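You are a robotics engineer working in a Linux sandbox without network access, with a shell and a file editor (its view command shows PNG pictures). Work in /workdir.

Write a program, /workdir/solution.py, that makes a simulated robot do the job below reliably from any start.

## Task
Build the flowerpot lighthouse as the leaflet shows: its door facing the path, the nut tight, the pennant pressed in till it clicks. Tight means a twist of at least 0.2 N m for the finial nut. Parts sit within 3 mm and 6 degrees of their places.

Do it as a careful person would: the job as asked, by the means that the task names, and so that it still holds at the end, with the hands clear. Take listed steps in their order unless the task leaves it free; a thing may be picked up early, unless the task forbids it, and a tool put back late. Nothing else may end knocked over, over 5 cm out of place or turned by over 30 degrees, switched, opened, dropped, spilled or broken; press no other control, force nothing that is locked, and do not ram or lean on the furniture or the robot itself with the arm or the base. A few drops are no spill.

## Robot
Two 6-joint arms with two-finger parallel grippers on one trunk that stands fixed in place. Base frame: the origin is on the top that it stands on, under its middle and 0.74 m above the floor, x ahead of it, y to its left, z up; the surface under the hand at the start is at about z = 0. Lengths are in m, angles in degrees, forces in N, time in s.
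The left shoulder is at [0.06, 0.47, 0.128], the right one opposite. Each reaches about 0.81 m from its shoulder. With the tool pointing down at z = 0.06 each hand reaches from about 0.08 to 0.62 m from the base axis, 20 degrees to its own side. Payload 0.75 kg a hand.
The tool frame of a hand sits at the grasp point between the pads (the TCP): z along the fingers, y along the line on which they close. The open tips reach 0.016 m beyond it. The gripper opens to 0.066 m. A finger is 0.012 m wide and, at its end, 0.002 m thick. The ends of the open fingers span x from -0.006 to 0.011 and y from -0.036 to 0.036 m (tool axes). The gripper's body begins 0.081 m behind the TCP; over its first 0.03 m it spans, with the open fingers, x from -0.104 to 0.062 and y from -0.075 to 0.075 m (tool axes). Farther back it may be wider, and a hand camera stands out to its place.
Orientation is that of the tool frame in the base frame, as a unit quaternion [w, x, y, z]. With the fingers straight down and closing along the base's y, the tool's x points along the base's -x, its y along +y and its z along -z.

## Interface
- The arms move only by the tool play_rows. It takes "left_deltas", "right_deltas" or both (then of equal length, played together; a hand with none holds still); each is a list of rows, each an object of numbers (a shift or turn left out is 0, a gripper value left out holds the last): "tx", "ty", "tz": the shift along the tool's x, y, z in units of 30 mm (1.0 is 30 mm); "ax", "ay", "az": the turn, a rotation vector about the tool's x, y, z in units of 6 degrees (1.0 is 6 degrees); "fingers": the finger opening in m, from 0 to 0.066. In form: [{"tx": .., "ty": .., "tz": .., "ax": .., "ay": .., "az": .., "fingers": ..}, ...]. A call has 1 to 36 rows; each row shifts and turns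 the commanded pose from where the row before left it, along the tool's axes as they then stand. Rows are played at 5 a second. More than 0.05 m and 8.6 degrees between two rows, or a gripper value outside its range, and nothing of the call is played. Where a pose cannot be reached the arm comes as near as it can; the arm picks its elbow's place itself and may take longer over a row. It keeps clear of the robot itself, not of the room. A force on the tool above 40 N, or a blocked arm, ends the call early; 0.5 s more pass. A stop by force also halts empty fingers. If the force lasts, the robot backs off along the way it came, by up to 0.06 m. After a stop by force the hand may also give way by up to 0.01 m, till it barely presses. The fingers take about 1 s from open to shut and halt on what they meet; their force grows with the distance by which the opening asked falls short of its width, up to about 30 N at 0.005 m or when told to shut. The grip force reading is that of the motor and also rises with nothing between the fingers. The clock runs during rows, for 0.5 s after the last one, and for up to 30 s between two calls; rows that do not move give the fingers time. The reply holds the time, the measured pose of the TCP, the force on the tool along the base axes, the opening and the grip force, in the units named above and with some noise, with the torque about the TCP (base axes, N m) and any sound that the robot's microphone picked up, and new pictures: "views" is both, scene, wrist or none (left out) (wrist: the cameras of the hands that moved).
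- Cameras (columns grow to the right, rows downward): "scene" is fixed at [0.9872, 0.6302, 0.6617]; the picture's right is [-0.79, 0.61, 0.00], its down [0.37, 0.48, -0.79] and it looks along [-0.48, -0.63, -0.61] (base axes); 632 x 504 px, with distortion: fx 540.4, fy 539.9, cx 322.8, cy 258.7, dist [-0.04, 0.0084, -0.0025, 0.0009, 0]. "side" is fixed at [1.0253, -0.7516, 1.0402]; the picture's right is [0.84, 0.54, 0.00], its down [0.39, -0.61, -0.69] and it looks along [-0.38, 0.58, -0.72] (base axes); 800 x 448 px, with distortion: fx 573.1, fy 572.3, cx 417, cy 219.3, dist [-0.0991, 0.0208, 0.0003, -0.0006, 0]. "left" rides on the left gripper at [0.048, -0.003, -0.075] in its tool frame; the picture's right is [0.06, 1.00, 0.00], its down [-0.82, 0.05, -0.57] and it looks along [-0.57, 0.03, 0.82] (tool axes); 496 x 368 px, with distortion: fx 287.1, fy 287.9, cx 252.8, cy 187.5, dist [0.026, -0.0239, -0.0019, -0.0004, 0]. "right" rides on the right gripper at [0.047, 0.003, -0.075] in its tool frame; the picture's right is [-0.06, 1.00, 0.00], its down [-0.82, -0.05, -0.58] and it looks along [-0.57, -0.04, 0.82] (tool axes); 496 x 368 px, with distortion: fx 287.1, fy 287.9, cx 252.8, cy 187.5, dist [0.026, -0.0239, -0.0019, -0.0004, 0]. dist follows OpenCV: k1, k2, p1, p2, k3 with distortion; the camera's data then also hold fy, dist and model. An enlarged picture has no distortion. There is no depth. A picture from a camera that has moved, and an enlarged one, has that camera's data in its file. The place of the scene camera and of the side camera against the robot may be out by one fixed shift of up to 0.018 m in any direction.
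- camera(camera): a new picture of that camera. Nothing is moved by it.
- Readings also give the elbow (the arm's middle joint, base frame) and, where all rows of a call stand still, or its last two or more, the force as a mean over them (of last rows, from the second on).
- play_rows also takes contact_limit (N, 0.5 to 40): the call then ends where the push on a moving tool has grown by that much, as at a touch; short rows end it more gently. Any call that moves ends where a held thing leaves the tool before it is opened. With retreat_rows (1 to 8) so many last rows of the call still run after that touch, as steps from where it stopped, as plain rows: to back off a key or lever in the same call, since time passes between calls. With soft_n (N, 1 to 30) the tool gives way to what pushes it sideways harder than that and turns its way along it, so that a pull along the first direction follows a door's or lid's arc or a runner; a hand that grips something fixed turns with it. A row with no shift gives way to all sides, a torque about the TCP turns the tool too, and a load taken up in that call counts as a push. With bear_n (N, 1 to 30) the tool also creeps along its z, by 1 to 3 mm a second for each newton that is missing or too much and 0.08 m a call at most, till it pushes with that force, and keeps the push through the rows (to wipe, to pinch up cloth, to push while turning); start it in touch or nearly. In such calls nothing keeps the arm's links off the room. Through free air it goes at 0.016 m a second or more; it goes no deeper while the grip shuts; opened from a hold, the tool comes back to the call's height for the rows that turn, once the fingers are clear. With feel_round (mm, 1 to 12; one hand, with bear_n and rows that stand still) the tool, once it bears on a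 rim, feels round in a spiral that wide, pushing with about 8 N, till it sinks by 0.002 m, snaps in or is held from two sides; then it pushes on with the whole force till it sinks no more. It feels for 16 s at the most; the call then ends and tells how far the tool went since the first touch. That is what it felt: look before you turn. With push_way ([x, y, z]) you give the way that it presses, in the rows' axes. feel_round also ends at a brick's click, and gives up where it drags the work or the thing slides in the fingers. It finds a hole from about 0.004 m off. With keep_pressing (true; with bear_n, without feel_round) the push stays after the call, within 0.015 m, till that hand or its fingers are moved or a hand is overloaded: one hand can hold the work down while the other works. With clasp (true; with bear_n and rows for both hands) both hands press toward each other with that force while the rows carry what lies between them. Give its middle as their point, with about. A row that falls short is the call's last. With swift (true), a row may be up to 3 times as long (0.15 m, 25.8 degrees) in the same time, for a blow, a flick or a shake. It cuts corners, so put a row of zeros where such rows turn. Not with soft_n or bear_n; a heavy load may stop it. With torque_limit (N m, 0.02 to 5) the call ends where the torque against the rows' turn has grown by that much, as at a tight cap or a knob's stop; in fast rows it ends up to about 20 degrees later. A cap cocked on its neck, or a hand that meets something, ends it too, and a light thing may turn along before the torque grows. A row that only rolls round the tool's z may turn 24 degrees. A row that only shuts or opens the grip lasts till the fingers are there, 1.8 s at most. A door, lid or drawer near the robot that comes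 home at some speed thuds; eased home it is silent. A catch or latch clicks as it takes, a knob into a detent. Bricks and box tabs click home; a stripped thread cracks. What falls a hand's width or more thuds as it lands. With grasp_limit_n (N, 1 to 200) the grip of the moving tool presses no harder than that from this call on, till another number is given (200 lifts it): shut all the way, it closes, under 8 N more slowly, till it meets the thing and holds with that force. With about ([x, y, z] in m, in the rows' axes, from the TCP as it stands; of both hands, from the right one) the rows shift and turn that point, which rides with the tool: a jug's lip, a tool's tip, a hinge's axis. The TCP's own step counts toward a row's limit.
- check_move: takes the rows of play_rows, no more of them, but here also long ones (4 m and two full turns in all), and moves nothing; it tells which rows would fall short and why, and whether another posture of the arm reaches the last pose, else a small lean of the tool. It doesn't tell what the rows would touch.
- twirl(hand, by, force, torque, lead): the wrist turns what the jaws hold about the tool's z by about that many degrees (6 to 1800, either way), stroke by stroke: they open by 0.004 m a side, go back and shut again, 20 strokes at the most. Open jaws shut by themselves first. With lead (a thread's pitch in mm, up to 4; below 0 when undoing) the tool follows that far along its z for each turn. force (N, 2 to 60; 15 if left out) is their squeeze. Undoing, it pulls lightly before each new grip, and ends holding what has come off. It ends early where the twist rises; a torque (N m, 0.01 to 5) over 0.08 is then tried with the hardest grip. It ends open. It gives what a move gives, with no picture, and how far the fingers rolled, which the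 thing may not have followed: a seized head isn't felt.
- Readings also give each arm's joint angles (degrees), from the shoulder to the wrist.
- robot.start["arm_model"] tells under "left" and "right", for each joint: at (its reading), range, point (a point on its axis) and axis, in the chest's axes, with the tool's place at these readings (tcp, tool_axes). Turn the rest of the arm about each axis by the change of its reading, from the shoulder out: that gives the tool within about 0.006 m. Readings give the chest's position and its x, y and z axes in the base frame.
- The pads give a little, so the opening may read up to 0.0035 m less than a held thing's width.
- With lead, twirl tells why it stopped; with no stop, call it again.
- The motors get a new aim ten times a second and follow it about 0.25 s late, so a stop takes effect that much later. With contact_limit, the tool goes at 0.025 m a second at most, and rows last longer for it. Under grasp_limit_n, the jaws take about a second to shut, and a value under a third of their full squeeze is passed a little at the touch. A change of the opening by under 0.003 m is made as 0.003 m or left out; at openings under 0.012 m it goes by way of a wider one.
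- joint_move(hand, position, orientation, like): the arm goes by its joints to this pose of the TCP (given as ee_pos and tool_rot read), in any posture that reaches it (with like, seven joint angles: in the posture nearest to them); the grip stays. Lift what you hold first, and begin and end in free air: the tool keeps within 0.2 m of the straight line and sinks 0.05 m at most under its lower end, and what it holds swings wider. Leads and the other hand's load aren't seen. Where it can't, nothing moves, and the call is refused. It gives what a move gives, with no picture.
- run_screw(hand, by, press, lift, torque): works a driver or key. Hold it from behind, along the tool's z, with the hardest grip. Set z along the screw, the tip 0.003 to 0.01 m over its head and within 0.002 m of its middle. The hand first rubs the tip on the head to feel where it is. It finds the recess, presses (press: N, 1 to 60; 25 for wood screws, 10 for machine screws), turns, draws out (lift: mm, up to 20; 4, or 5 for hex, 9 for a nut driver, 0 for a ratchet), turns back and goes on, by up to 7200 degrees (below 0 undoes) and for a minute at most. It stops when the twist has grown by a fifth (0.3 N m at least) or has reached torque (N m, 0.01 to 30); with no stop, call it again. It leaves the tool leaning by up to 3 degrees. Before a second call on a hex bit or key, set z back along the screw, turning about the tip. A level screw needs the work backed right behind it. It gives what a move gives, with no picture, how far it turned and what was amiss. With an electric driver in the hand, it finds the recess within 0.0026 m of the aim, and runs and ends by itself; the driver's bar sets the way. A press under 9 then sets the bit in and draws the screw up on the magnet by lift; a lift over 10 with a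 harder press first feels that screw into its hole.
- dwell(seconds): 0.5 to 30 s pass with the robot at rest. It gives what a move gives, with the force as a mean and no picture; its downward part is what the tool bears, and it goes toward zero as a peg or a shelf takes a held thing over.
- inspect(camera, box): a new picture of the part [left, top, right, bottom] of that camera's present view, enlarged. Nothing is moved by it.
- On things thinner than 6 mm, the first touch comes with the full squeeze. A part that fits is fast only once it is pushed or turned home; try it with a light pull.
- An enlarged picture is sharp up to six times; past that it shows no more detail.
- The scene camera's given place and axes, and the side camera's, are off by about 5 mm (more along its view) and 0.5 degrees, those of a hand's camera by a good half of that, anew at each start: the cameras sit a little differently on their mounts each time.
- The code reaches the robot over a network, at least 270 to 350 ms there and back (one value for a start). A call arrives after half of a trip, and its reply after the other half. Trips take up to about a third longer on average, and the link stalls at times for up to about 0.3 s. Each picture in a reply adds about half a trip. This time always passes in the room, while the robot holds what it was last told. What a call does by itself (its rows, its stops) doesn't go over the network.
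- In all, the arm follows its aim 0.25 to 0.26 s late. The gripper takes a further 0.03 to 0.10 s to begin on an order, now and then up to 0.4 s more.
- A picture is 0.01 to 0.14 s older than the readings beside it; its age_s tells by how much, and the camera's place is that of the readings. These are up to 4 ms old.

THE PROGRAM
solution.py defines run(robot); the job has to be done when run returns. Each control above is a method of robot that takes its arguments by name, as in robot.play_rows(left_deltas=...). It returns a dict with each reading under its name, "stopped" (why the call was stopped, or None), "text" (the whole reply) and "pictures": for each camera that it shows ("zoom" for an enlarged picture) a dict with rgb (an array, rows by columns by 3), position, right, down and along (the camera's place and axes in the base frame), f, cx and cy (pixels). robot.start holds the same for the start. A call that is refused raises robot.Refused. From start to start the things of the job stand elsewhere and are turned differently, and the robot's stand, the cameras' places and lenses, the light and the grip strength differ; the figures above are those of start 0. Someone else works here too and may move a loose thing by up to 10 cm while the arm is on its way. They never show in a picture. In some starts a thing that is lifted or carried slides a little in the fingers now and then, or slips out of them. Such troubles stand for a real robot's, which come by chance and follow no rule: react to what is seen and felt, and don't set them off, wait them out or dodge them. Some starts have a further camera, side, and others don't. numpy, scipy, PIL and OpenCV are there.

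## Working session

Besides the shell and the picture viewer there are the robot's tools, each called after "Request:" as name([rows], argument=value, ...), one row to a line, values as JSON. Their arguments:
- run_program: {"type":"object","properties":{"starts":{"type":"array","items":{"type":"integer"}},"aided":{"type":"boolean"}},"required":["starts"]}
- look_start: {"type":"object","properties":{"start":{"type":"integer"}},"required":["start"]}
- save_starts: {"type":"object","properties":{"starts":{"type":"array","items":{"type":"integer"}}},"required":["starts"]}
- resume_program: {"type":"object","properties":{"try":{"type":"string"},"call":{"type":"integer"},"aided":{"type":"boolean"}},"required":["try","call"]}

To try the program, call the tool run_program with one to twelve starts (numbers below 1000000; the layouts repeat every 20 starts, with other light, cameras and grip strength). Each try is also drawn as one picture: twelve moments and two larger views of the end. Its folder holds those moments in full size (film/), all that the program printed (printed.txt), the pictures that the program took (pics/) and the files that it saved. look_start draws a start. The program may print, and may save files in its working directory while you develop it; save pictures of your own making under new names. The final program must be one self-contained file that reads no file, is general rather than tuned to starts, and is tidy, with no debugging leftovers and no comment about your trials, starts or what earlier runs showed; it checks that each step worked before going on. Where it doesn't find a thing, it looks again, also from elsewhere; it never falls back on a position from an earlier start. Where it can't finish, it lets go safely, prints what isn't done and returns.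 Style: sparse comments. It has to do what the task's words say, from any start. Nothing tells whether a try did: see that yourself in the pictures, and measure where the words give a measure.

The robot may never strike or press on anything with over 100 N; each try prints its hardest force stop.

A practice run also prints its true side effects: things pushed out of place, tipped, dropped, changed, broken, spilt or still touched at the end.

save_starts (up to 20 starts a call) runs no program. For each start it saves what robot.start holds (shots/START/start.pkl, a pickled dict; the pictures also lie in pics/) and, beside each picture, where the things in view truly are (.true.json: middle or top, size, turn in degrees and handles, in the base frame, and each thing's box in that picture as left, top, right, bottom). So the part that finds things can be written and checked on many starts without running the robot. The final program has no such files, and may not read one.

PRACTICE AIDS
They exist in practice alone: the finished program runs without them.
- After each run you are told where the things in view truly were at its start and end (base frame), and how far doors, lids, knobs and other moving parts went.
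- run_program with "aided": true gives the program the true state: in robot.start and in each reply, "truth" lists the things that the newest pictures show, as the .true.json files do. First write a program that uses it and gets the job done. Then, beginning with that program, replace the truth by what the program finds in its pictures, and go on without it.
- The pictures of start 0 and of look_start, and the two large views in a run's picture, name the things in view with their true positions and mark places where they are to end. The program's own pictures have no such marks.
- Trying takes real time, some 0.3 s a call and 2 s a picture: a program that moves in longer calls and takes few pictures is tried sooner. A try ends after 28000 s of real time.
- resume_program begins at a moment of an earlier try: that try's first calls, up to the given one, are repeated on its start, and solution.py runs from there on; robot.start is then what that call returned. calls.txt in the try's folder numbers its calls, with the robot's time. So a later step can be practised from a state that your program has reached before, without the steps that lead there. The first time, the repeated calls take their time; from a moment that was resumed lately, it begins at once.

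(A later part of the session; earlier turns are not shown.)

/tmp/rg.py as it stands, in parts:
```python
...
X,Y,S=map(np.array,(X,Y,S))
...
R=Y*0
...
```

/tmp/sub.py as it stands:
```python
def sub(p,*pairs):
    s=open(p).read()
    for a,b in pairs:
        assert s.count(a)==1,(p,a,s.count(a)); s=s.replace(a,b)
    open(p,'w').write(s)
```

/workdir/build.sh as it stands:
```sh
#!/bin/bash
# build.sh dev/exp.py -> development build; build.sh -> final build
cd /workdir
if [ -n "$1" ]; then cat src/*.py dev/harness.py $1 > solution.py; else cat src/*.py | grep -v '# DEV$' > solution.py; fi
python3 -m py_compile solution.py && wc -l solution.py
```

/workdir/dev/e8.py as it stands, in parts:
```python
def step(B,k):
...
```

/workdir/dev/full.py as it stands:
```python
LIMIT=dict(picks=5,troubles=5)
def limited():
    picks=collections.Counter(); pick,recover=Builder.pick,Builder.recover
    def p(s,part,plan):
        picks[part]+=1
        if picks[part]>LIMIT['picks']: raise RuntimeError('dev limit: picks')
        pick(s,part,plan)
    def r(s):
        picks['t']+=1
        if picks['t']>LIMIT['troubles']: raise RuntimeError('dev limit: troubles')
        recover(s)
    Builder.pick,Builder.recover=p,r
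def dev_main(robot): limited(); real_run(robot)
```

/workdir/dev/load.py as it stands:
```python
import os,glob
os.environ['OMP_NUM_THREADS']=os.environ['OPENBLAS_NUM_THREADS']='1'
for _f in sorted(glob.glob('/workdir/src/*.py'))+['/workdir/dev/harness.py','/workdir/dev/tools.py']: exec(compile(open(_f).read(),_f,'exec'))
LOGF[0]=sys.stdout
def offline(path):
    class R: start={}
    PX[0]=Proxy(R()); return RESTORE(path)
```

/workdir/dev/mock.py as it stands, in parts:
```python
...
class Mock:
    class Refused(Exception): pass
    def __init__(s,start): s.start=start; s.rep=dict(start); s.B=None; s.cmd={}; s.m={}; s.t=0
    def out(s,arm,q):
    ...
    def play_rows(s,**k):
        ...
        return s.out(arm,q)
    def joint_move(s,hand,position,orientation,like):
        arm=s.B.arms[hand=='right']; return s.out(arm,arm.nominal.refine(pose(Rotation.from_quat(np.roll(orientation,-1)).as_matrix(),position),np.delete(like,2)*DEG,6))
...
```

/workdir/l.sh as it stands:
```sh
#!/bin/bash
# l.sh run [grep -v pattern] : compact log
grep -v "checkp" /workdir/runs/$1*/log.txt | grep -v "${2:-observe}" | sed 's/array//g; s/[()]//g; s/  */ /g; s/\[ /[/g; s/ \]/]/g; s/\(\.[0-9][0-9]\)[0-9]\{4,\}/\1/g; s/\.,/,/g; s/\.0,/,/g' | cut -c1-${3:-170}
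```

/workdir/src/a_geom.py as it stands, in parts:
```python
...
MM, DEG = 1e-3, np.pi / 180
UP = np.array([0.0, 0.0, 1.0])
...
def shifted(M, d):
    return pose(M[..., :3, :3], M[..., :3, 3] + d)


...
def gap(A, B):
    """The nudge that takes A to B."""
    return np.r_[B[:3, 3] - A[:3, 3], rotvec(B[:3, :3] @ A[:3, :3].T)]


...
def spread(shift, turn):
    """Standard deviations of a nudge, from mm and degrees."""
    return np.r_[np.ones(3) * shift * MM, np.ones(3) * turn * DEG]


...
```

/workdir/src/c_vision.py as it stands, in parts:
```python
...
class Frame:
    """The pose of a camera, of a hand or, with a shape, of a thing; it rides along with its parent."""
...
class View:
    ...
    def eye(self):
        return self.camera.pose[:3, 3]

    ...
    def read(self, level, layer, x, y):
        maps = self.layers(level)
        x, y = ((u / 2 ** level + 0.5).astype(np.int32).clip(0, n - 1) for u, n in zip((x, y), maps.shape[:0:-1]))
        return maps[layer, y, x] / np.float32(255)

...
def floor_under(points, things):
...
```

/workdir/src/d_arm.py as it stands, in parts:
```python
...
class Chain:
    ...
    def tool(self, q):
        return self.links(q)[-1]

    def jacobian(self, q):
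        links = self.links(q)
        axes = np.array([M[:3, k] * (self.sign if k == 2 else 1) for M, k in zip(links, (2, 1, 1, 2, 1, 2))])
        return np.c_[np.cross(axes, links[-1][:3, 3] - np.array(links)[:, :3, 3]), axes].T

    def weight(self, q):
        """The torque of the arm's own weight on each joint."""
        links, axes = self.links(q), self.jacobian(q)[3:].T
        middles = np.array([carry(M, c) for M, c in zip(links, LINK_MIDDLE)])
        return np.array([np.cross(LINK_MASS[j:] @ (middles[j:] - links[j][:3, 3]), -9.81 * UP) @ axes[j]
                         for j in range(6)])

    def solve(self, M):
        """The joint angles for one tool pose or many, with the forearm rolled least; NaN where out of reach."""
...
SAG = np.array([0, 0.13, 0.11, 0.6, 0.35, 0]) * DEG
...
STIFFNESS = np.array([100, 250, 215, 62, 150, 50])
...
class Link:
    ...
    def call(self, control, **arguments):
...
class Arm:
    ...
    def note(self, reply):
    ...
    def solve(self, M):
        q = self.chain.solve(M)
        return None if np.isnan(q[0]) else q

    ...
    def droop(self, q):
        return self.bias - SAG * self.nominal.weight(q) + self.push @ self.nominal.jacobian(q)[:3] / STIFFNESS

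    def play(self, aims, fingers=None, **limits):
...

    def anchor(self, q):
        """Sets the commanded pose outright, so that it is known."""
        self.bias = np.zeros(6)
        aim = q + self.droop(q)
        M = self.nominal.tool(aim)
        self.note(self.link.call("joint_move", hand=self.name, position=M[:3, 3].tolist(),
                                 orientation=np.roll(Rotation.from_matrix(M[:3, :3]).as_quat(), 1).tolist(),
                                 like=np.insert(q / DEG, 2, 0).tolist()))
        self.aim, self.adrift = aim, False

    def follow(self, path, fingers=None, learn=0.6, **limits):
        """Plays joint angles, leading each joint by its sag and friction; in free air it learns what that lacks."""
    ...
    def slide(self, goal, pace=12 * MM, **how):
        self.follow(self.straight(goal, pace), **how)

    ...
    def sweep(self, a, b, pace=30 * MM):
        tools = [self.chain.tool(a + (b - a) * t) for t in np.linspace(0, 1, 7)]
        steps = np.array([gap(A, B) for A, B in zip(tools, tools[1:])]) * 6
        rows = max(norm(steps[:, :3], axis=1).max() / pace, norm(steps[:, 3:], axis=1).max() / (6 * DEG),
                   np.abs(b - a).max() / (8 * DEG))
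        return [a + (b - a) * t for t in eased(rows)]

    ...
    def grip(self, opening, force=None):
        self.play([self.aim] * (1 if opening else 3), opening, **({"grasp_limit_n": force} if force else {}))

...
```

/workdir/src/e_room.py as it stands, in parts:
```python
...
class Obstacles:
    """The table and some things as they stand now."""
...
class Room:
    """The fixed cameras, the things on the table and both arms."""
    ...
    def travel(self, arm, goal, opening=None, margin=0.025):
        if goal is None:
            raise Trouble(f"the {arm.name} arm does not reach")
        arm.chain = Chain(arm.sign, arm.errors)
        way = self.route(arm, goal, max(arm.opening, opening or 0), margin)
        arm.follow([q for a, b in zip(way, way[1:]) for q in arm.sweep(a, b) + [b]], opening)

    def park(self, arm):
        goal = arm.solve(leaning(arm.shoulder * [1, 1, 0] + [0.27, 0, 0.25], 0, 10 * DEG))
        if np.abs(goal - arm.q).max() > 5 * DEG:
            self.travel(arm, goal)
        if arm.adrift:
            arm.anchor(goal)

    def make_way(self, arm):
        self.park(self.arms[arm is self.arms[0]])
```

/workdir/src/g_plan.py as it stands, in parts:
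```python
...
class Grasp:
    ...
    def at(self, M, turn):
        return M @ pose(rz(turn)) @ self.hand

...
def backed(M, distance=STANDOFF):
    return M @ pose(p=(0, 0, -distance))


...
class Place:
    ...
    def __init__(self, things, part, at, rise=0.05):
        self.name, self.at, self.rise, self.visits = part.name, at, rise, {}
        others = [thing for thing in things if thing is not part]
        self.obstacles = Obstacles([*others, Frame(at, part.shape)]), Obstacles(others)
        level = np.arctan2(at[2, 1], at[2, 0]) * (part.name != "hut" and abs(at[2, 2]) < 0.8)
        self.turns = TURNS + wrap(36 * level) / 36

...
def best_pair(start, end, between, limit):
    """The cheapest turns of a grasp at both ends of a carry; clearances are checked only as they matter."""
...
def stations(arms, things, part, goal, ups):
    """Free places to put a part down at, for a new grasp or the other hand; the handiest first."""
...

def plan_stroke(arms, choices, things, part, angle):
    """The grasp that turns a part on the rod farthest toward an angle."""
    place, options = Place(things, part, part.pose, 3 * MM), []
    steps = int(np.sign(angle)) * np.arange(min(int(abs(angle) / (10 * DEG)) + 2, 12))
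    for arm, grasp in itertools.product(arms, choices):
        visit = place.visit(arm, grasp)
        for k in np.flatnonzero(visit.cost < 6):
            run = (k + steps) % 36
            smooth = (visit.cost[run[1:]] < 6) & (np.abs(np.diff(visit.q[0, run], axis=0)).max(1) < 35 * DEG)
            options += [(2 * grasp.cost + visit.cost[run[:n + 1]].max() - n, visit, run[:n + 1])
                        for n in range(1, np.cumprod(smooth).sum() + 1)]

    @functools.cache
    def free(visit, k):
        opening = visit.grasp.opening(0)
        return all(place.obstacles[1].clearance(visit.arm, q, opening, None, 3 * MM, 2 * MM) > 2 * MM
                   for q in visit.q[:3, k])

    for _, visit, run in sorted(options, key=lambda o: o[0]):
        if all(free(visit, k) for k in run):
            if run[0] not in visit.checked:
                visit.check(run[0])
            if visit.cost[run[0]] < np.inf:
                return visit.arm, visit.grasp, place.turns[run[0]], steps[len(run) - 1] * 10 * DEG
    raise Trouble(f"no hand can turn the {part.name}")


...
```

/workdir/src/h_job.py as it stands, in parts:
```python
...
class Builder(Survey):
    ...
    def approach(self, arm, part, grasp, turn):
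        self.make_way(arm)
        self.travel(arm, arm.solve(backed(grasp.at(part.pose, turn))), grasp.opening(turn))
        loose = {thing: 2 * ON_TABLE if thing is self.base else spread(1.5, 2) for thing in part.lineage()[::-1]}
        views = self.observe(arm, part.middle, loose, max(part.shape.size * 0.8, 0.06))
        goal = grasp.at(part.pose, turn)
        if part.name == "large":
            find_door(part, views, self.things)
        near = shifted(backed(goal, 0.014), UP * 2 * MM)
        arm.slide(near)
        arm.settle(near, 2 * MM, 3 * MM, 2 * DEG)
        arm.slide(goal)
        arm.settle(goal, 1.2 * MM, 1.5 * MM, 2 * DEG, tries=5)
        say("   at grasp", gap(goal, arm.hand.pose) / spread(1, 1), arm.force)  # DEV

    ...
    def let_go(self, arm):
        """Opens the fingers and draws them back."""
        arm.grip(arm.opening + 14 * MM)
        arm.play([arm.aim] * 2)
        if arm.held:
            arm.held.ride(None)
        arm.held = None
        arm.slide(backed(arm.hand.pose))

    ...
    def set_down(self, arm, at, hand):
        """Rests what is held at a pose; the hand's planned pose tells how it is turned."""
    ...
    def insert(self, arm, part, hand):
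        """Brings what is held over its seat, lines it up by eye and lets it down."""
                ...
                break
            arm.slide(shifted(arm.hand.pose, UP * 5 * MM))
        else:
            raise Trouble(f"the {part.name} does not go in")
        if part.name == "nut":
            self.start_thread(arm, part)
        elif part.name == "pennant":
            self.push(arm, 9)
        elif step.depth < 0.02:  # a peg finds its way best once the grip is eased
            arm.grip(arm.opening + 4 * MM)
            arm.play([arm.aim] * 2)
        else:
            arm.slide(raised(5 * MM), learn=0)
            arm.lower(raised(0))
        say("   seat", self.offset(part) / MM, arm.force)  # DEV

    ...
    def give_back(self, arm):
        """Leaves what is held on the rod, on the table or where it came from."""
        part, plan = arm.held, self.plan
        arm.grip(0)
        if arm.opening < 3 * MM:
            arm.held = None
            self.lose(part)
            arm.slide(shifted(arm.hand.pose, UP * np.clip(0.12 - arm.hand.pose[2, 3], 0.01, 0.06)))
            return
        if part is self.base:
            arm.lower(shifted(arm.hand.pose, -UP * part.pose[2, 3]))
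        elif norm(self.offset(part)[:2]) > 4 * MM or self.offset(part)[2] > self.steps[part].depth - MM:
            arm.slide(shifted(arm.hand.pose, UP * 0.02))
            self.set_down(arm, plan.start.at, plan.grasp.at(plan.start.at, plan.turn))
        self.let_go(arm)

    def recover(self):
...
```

```bash
cd /workdir && cat >> /tmp/rg.py <<'EOF'
print('=====')
for s in (0,1,2,3,4,6,7,8,9,10):
  for sg in (-1,1):
    i=np.flatnonzero((S[:,0]==s)&(S[:,2]==sg)); r=np.abs(R[i]/DEG)
    print(s,sg,len(i),[np.round(np.median(R[i[k:k+len(i)//8+1]]/DEG,0).__abs__().max(),1) for k in range(0,len(i),len(i)//8+1)])
EOF
python3 /tmp/rg.py | sed -n '/=====/,$p'; ./l.sh 032_start9 observe 200 | sed -n 42,100p;  ./l.sh 032_start2 observe 200 | grep -B8 -A8 "sits badly"
```

```text
=====
0 -1 116 [0.3, 0.2, 0.4, 0.3, 0.3, 0.4, 0.3, 0.4]
0 1 160 [0.2, 3.3, 3.4, 3.6, 3.5, 3.5, 3.5, 3.4]
1 -1 456 [0.2, 0.1, 0.1, 0.2, 0.5, 0.6, 0.6, 0.6]
1 1 24 [0.4, 0.4, 0.4, 0.5, 0.5, 0.2]
2 -1 29 [0.2, 0.4, 0.4, 0.6, 0.5, 0.1, 0.3, 0.4]
2 1 530 [0.2, 0.3, 0.3, 0.5, 0.2, 0.2, 0.1, 0.1]
3 -1 787 [0.5, 0.5, 0.5, 0.5, 0.5, 0.6, 0.6, 0.7]
3 1 17 [0.4, 0.3, 0.1, 0.4, 0.4, 0.4]
4 -1 23 [0.4, 0.4, 0.5, 0.5, 0.4, 0.3, 0.4, 0.5]
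4 1 760 [0.1, 0.2, 0.3, 0.5, 0.5, 0.6, 0.7, 0.7]
6 -1 29 [0.3, 0.2, 0.2, 0.2, 0.3, 0.3, 0.7, 0.5]
6 1 524 [0.2, 0.5, 0.6, 0.5, 0.5, 0.6, 0.8, 1.1]
7 -1 544 [0.5, 0.3, 0.6, 0.6, 0.7, 0.8, 0.6, 0.8]
7 1 32 [0.1, 0.2, 0.3, 0.2, 0.3, 0.2, 0.4]
8 -1 542 [0.3, 0.7, 0.9, 1.2, 1.1, 0.9, 0.8, 0.8]
8 1 19 [0.2, 0.4, 0.1, 0.2, 0.3, 0.5, 0.5]
9 -1 100 [0.2, 0.5, 0.1, 0.2, 0.2, 0.5, 0.3, 0.5]
9 1 691 [3.3, 3.3, 3.4, 3.4, 3.2, 3.1, 3.1, 2.4]
10 -1 516 [0.2, 0.2, 0.2, 0.6, 1.1, 1.4, 1.3, 1.3]
10 1 18 [0.4, 0.5, 0.5, 0.2, 0.6, 0.5]
[62 117s] PLAN base right 0.3 lean 30 0 190.0 280 280 [407.3 -45.3 0.]
[71 154s] at grasp [0. 0.1 -0.4 0.5 0.4 -0.1] [-0.2 -0.6 0.4]
[72 156s] shut 7.6 7.8 [1.6 2.1 1.6] 33.0
[74 161s] lifted [2.5 -1.8 0.6 -0.5 -1.2 0.1] [-3.1 -3.8 -8.]
[85 185s] base [-12.7 13.5 0.1 -0. 0. 1.1]
[85 185s] PLAN tree left 0.2 lean 30 0 25.0 340 110 [464.8 -16.4 12.6]
[92 207s] at grasp [-0.6 0.6 -0.6 -0.1 -0.1 -0.3] [-2.3 0.1 0.]
[93 210s] shut 24.9 26.0 [-0.2 0. 0.] 15.8
[98 217s] seen [-0.5 4.7 23.8] 1.00 [2. -2.5 0.7]
[105 227s] seen [-0.1 -0.3 4.5] 0.30 [-0.5 1.6 0.1]
[109 232s] seen [-2.1 1.5 -1.6] 1.14 [-1.5 1.9 2.7]
[120 249s] seen [0.1 -0.9 3.4] 0.57 [0.4 -1.1 0.4]
[124 254s] seen [-0.4 0.8 -4.8] 0.63 [0.5 0. -0.7]
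[125 260s] seat [-1.2 0.5 4.8] [-1.7 1.8 -0.3]
[131 265s] left at [-0.5 0.4 -2.4] 0.06
[131 265s] PLAN tree right 0.4 lean 30 0 25.0 150 280 [465.1 -16.1 13.]
[150 318s] at grasp [-1.5 3.1 2.9 1.5 -0.4 0.7] [-3.1 -2.7 0.]
[151 320s] shut 24.79 26.0 [-3.2 -1.8 -0.9] 15.8
[156 325s] seen [-0. -2.7 26.] 0.56 [1.3 0.6 -0.1]
[167 345s] seen [1.2 -5.8 7.6] 1.73 [1. 0.5 1.1]
[177 363s] seen [2.8 -5.5 6.7] 2.21 [0.8 -0.2 0.8]
[187 382s] seen [1.6 -4.9 7.9] 1.90 [1.6 1.2 0.3]
[197 400s] seen [3.7 -4. 5.9] 1.73 [-0.2 0.8 -0.7]
[207 419s] seen [3.9 -4.5 6.4] 1.84 [1.2 0.9 -0.8]
[217 437s] seen [2.5 -5.7 7.4] 2.17 [-2.8 -2.5 -0.4]
[227 456s] seen [3.9 -4.6 6.9] 1.72 [-0.9 0.1 -0.9]
[237 474s] seen [3. -4.8 7.4] 1.79 [0.8 1. -0.4]
[247 492s] seen [1.6 -4.6 7.5] 1.79 [1.1 0.1 0.]
[247 492s] TROUBLE the tree does not go in ['persist', 'mount', 'move', 'insert']
[274 547s] PLAN tree left 0.3 lean 30 0 25.0 340 110 [464.8 -15.6 13.1]
[282 570s] at grasp [-0.3 1. 0.2 0.6 -0.3 0.5] [-2.6 3.3 -0.4]
[283 572s] shut 24.9 26.0 [-2.2 2.1 -0.8] 13.4
[288 577s] seen [0.2 0.7 24.4] 0.45 [-3.3 2.7 -0.8]
[299 593s] seen [-0.3 0.2 4.] 0.17 [2.5 -2.2 0.2]
[303 598s] seen [-0.4 0.4 -8.1] 0.93 [-1.3 0.2 -0.6]
[304 603s] seat [-0.1 -0.6 -1.5] [-1.5 0.2 0.5]
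[310 608s] left at [-0.5 0.3 -2.5] 0.08
[310 608s] PLAN tree right 0.4 lean 30 0 25.0 150 280 [464.6 -14.8 13.1]
[329 661s] at grasp [-2.9 4.3 2.6 2.4 0. 1.] [0.4 0.8 -0.2]
[330 663s] shut 25.2 26.0 [-1. -1.1 -0.4] 16.3
[335 668s] seen [0.4 -1.7 24.9] 4.29 [-1.1 -2.2 -0.4]
[346 688s] seen [2.9 -3.5 5.1] 1.75 [-2.7 -2.1 -0.8]
[356 706s] seen [3.4 -3.1 5.4] 1.37 [-2.1 -2.3 0.]
[366 724s] seen [5. -3.5 -0.4] 1.63 [-0.3 -0.4 0.4]
[376 741s] seen [2.9 -3.4 7.5] 1.55 [-3.7 -3.4 0.6]
[386 760s] seen [3.3 -3.9 6.8] 1.63 [0.2 -0.2 -0.4]
[396 777s] seen [2.7 -5.5 8.7] 1.35 [3.4 3.4 0.1]
[406 796s] seen [1.6 -4.9 7.5] 1.63 [2.5 1.3 -0.2]
[416 813s] seen [2.7 -6.2 8.6] 1.80 [1.2 0.4 -1.]
[426 831s] seen [2.7 -5.7 8.4] 1.84 [-1.4 -1.2 -0.2]
[426 831s] TROUBLE the tree does not go in ['persist', 'mount', 'move', 'insert']
[451 886s] ALARM tree 0.33 0.84 221
[453 886s] search tree [0.82, 0.82, 0.81, 0.81, 0.29, 0.21]
[453 886s] find tree 0.86 [459.6 -4.3 53.7] 0 was [460.9 -5.4 52.5] [[461, -8, 55.], 108, 0]
[455 886s] PLAN tree left 0.3 lean 30 0 25.0 350 110 [464.2 -14.8 13.]
[462 908s] at grasp [-0.3 -0.6 0.6 0.1 0.3 0.1] [-2.6 2.2 0.5]
[463 911s] shut 24.79 26.0 [0. -0.4 1.4] 12.6
[468 917s] seen [2.5 -1.8 21.6] 0.69 [-1.7 1.6 -0.5]
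[473 924s] seen [-0. -0.4 4.9] 0.51 [-0.6 0.5 -0.2]
[679 1246s] seen [-0.1 0.4 5.2] 0.30 [0.8 0.1 0.1]
[683 1251s] seen [-0.7 0.4 -10.] 0.48 [2. 1.2 0.1]
[684 1256s] seat [-1. 0.1 -2.2] [-2.8 -2.9 -0.9]
[690 1262s] left at [-0.7 0.5 -2.5] 0.44
[690 1262s] PLAN tree right 0.2 lean 15 0 25.0 350 60 [406.9 -13.3 12.8]
[696 1282s] at grasp [-0.6 -0.1 1.3 0.2 -0.1 0.] [0.4 -0.3 0.8]
[697 1284s] shut 25.2 26.0 [-1.8 -2.4 0.4] 13.3
[702 1289s] seen [-0.6 2.3 22.7] 4.71 [-1.7 -2.1 -0.3]
[702 1289s] TROUBLE the tree sits badly in the fingers ['persist', 'mount', 'move', 'insert']
[725 1335s] ALARM tree 0.09 0.38 173
[727 1335s] search tree [0.37, 0.32, 0.3, 0.3]
[727 1335s] find tree 0.37 [407. -37.2 46.4] 11 was [409.4 -18. 34.4] [[398, -59, 36.], 179, 106]
[729 1335s] search tree [0.71, 0.7, 0.49, 0.48, 0.43, 0.41, 0.38, 0.33]
[729 1335s] find tree 0.71 [397.8 -57.5 34.7] 106 was [409.4 -18. 34.4] [[398, -59, 36.], 179, 106]
[731 1335s] PLAN tree right 1.4 lean 66 0 25.0 169 120 [406.9 -13.3 12.8]
[740 1370s] at grasp [0.3 -0.2 -1. -0.3 0.1 -0.2] [0.6 0.1 -0.1]
[741 1372s] shut 24.79 26.0 [0.7 1.1 -0.2] 13.8
```

```bash
cd /workdir && cat > dev/rnd.py <<'EOF'
def dev_main(robot):
    np.set_printoptions(precision=2)
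    R=Room(robot); a=R.arms[1]
    def est(): return a.q - SAG*a.nominal.weight(a.q) - np.r_[a.force,a.moment]@a.nominal.jacobian(a.q)/STIFFNESS
    def show(t):
        e=[]
        for _ in range(4): a.note(robot.play_rows(right_deltas=[{}])); e.append(est())
        print(t,gap(a.nominal.tool(a.aim),a.nominal.tool(np.mean(e,0)))/spread(1,1),(np.mean(e,0)-a.aim)/DEG)
    show('start'); q=a.q.copy(); a.anchor(q); show('anchored'); print(robot.clock)
    for k in range(4): robot.play_rows(right_deltas=[{'tx':0.004,'ay':0.004}]*36)
    show('tiny 17mm 3.5deg')
    t=robot.clock; a.anchor(q); print(robot.clock-t); show('anchored')
    for k in range(4): robot.play_rows(right_deltas=[{'tx':0.0149,'ay':0.0149},{'tx':-0.0051,'ay':-0.0051},{'tx':-0.0098,'ay':-0.0098}]*12)
    show('zero sum')
    t=robot.clock; a.anchor(q); print(robot.clock-t); show('anchored')
    for k in range(6):
        p=q+np.array([-20,-15,10,40,-20,50])*DEG
        a.follow(a.sweep(a.q,p)); a.follow(a.sweep(a.q,q))
    show('loops')
EOF
./build.sh dev/rnd.py
```

```text
2350 solution.py
```

Request:
run_program(starts=[0], aided=true)

```text
start 0: the program ran to its end; ended at 156 s after 51 calls; force stops 0; side effects: none; picture: runs/035_start0/film.png
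truly, at the start (base frame, m): lighthouse base middle [0.569, -0.017, 0.116], turned -70.0 degrees; large tower pot middle [0.428, -0.25, 0.04], turned 90.0 degrees; medium tower pot middle [0.531, -0.262, 0.036], turned 8.0 degrees; small tower pot middle [0.548, -0.362, 0.032], turned -71.0 degrees; wooden spacer middle [0.616, -0.378, 0.028], turned 159.0 degrees; wooden spacer middle [0.632, -0.295, 0.028], turned 141.0 degrees; gallery saucer middle [0.371, 0.213, 0.016], turned 2.0 degrees; lamp bead middle [0.32, 0.311, 0.011], turned -57.0 degrees; lantern tube middle [0.51, 0.137, 0.021], turned 67.0 degrees; lantern roof middle [0.441, 0.399, 0.015], turned 105.0 degrees; toy hut middle [0.624, 0.353, 0.029], turned 61.0 degrees; toy tree middle [0.559, 0.32, 0.04], turned 108.0 degrees; finial nut middle [0.655, 0.174, 0.017], turned -60.0 degrees; blue pennant middle [0.529, 0.393, 0.013], turned 47.0 degrees; leaflet middle [0.2, -0.083, 0.133], turned 98.0 degrees; ware board middle [0.503, -0.305, 0.005], turned 90.0 degrees
truly, at the end (base frame, m): lighthouse base middle [0.569, -0.017, 0.116], turned -70.0 degrees; large tower pot middle [0.428, -0.25, 0.04], turned 90.0 degrees; medium tower pot middle [0.531, -0.262, 0.036], turned 8.0 degrees; small tower pot middle [0.548, -0.362, 0.032], turned -71.0 degrees; wooden spacer middle [0.616, -0.378, 0.028], turned 159.0 degrees; wooden spacer middle [0.632, -0.295, 0.028], turned 141.0 degrees; gallery saucer middle [0.371, 0.213, 0.016], turned 2.0 degrees; lamp bead middle [0.32, 0.311, 0.011], turned -57.0 degrees; lantern tube middle [0.51, 0.137, 0.021], turned 67.0 degrees; lantern roof middle [0.441, 0.399, 0.015], turned 105.0 degrees; toy hut middle [0.624, 0.353, 0.029], turned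 61.0 degrees; toy tree middle [0.559, 0.32, 0.04], turned 108.0 degrees; finial nut middle [0.655, 0.174, 0.017], turned -60.0 degrees; blue pennant middle [0.529, 0.393, 0.013], turned 47.0 degrees; leaflet middle [0.2, -0.083, 0.133], turned 98.0 degrees; ware board middle [0.503, -0.305, 0.005], turned 90.0 degrees
start [-1.13  0.42 -0.69 -0.07  0.17  0.09] [0.11 0.03 0.09 0.09 0.04 0.03]
anchored [-0.1  -0.6  -0.08 -0.07  0.03 -0.02] [-0.03 -0.07  0.12 -0.02  0.02 -0.01]
9.5
tiny 17mm 3.5deg [-14.37  -0.22  -0.89  -0.07   3.09   0.37] [ 0.37 -0.52  0.98  2.44  1.45  0.31]
1.0
anchored [-1.37 -0.61  4.9   0.37 -0.34  0.04] [ 0.11 -0.56 -0.09 -0.05  0.16  0.07]
zero sum [ 2.61  0.44  5.29  0.7  -0.41  0.04] [-0.28 -0.05 -0.94  0.11  0.18 -0.31]
1.0999999999999943
anchored [ 0.36 -0.27  1.34  0.11  0.15  0.17] [-0.14  0.04 -0.32  0.19  0.28 -0.29]
loops [ 0.45 -0.9   2.97  0.4  -0.22 -0.05] [-0.14 -0.38  0.01  0.07 -0.08 -0.09]
cpu 0.34616585599999994
```

```bash
cd /workdir && python3 - <<'EOF'
exec(open('dev/sub.py').read())
sub('src/h_job.py',("""        elif step.depth < 0.02:  # a peg finds its way best once the grip is eased
            arm.grip(arm.opening + 4 * MM)
            arm.play([arm.aim] * 2)
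        else:
""","""        elif step.depth > 0.02:
"""),
("""        \"\"\"Opens the fingers and draws them back.\"\"\"
        arm.grip(arm.opening + 14 * MM)
        arm.play([arm.aim] * 2)
""","""        \"\"\"Eases the grip, so that the part finds its own rest, then opens the fingers and draws them back.\"\"\"
        for opening in arm.opening + np.array([5, 14]) * MM:
            arm.play([arm.aim] * 4, opening)
"""),
("""        self.make_way(arm)
        self.travel(arm, arm.solve(backed(grasp.at(part.pose, turn))), grasp.opening(turn))
""","""        self.make_way(arm)
        self.travel(arm, arm.solve(backed(grasp.at(part.pose, turn))), grasp.opening(turn))
        arm.anchor()
"""),
("""            arm.slide(shifted(arm.hand.pose, UP * 0.02))
            self.set_down(arm, plan.start.at, plan.grasp.at(plan.start.at, plan.turn))
""","""            arm.slide(shifted(arm.hand.pose, UP * 0.02))
            place, turn = plan_return(self.things, part, plan)
            self.set_down(arm, place.at, plan.grasp.at(place.at, turn))
"""))
sub('src/d_arm.py',("""    def anchor(self, q):
        \"\"\"Sets the commanded pose outright, so that it is known.\"\"\"
        self.bias = np.zeros(6)
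        aim = q + self.droop(q)
        M = self.nominal.tool(aim)
        self.note(self.link.call("joint_move", hand=self.name, position=M[:3, 3].tolist(),
                                 orientation=np.roll(Rotation.from_matrix(M[:3, :3]).as_quat(), 1).tolist(),
                                 like=np.insert(q / DEG, 2, 0).tolist()))
        self.aim, self.adrift = aim, False
""","""    def anchor(self):
        \"\"\"Sets the commanded pose outright, so that no error gathers in it from row to row.\"\"\"
        if self.adrift:
            self.bias = np.zeros(6)
            self.aim, self.adrift = self.q + self.droop(self.q), False
        M = self.nominal.tool(self.aim)
        self.note(self.link.call("joint_move", hand=self.name, position=M[:3, 3].tolist(),
                                 orientation=np.roll(Rotation.from_matrix(M[:3, :3]).as_quat(), 1).tolist(),
                                 like=np.insert(self.aim / DEG, 2, 0).tolist()))
"""))
sub('src/e_room.py',("""            arm.anchor(goal)
""","""            arm.anchor()
"""))
sub('src/g_plan.py',("""def plan_stroke(""","""def plan_return(things, part, plan):
    \"\"\"A place and a turn of the grasp for leaving a part that could not be delivered.\"\"\"
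    if part.name != "pennant" and plan.start.on_base:
        for place in stations([plan.arm], things, part, plan.start, [UP]):
            visit = place.visit(plan.arm, plan.grasp)
            if pair := best_pair(visit, visit, np.where(np.eye(36), 0, np.inf), 12):
                return place, pair[1]
    return plan.start, plan.turn


def plan_stroke("""),
("""        self.obstacles = Obstacles([*others, Frame(at, part.shape)]), Obstacles(others)
""","""        self.obstacles = Obstacles([*others, Frame(at, part.shape)]), Obstacles(others)
        self.on_base = floor_under(at[None, :3, 3], others)[0] > 0.02
"""))
EOF
./build.sh dev/full.py && sed -i 's/def joint_move(s,hand/def joint_move(s,hand/; s/s.rep=dict(start);/s.rep=dict(start,text="");/' dev/mock.py && timeout 500 python3 dev/mock.py 7; grep -c . /tmp/mock/log7.txt; grep "PLAN base\|TROUBLE" /tmp/mock/log7.txt
```

```text
2354 solution.py
no hand can turn the pennant
no hand can turn the pennant
no hand can turn the pennant
no hand can turn the pennant
no hand can turn the pennant
no hand can turn the pennant
no hand can turn the pennant
Traceback (most recent call last):
  File "/workdir/dev/mock.py", line 41, in <module>
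    try: B.build()
         ~~~~~~~^^
  File "/workdir/src/h_job.py", line 27, in build
    self.finish()
    ~~~~~~~~~~~^^
  File "/workdir/src/h_job.py", line 35, in finish
    self.persist(self.mount, *self.todo[0])
    ~~~~~~~~~~~~^^^^^^^^^^^^^^^^^^^^^^^^^^^
  File "/workdir/src/h_job.py", line 47, in persist
    raise Trouble("giving up")
x.Trouble: giving up

7 left ['pennant'] clock 902 calls 297 cpu 109
445
[2 10s] PLAN base right 0.4 lean 30 0 190.0 270 270 [431.92 -31.3    0.  ]
[284 878s] TROUBLE no hand can turn the pennant ['persist', 'mount', 'press_home', 'stroke', 'plan_stroke']
[287 887s] TROUBLE no hand can turn the pennant ['persist', 'mount', 'press_home', 'stroke', 'plan_stroke']
[289 890s] TROUBLE no hand can turn the pennant ['persist', 'mount', 'press_home', 'stroke', 'plan_stroke']
[291 893s] TROUBLE no hand can turn the pennant ['persist', 'mount', 'press_home', 'stroke', 'plan_stroke']
[293 896s] TROUBLE no hand can turn the pennant ['persist', 'mount', 'press_home', 'stroke', 'plan_stroke']
[295 899s] TROUBLE no hand can turn the pennant ['persist', 'mount', 'press_home', 'stroke', 'plan_stroke']
[297 902s] TROUBLE no hand can turn the pennant ['persist', 'mount', 'press_home', 'stroke', 'plan_stroke']
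```

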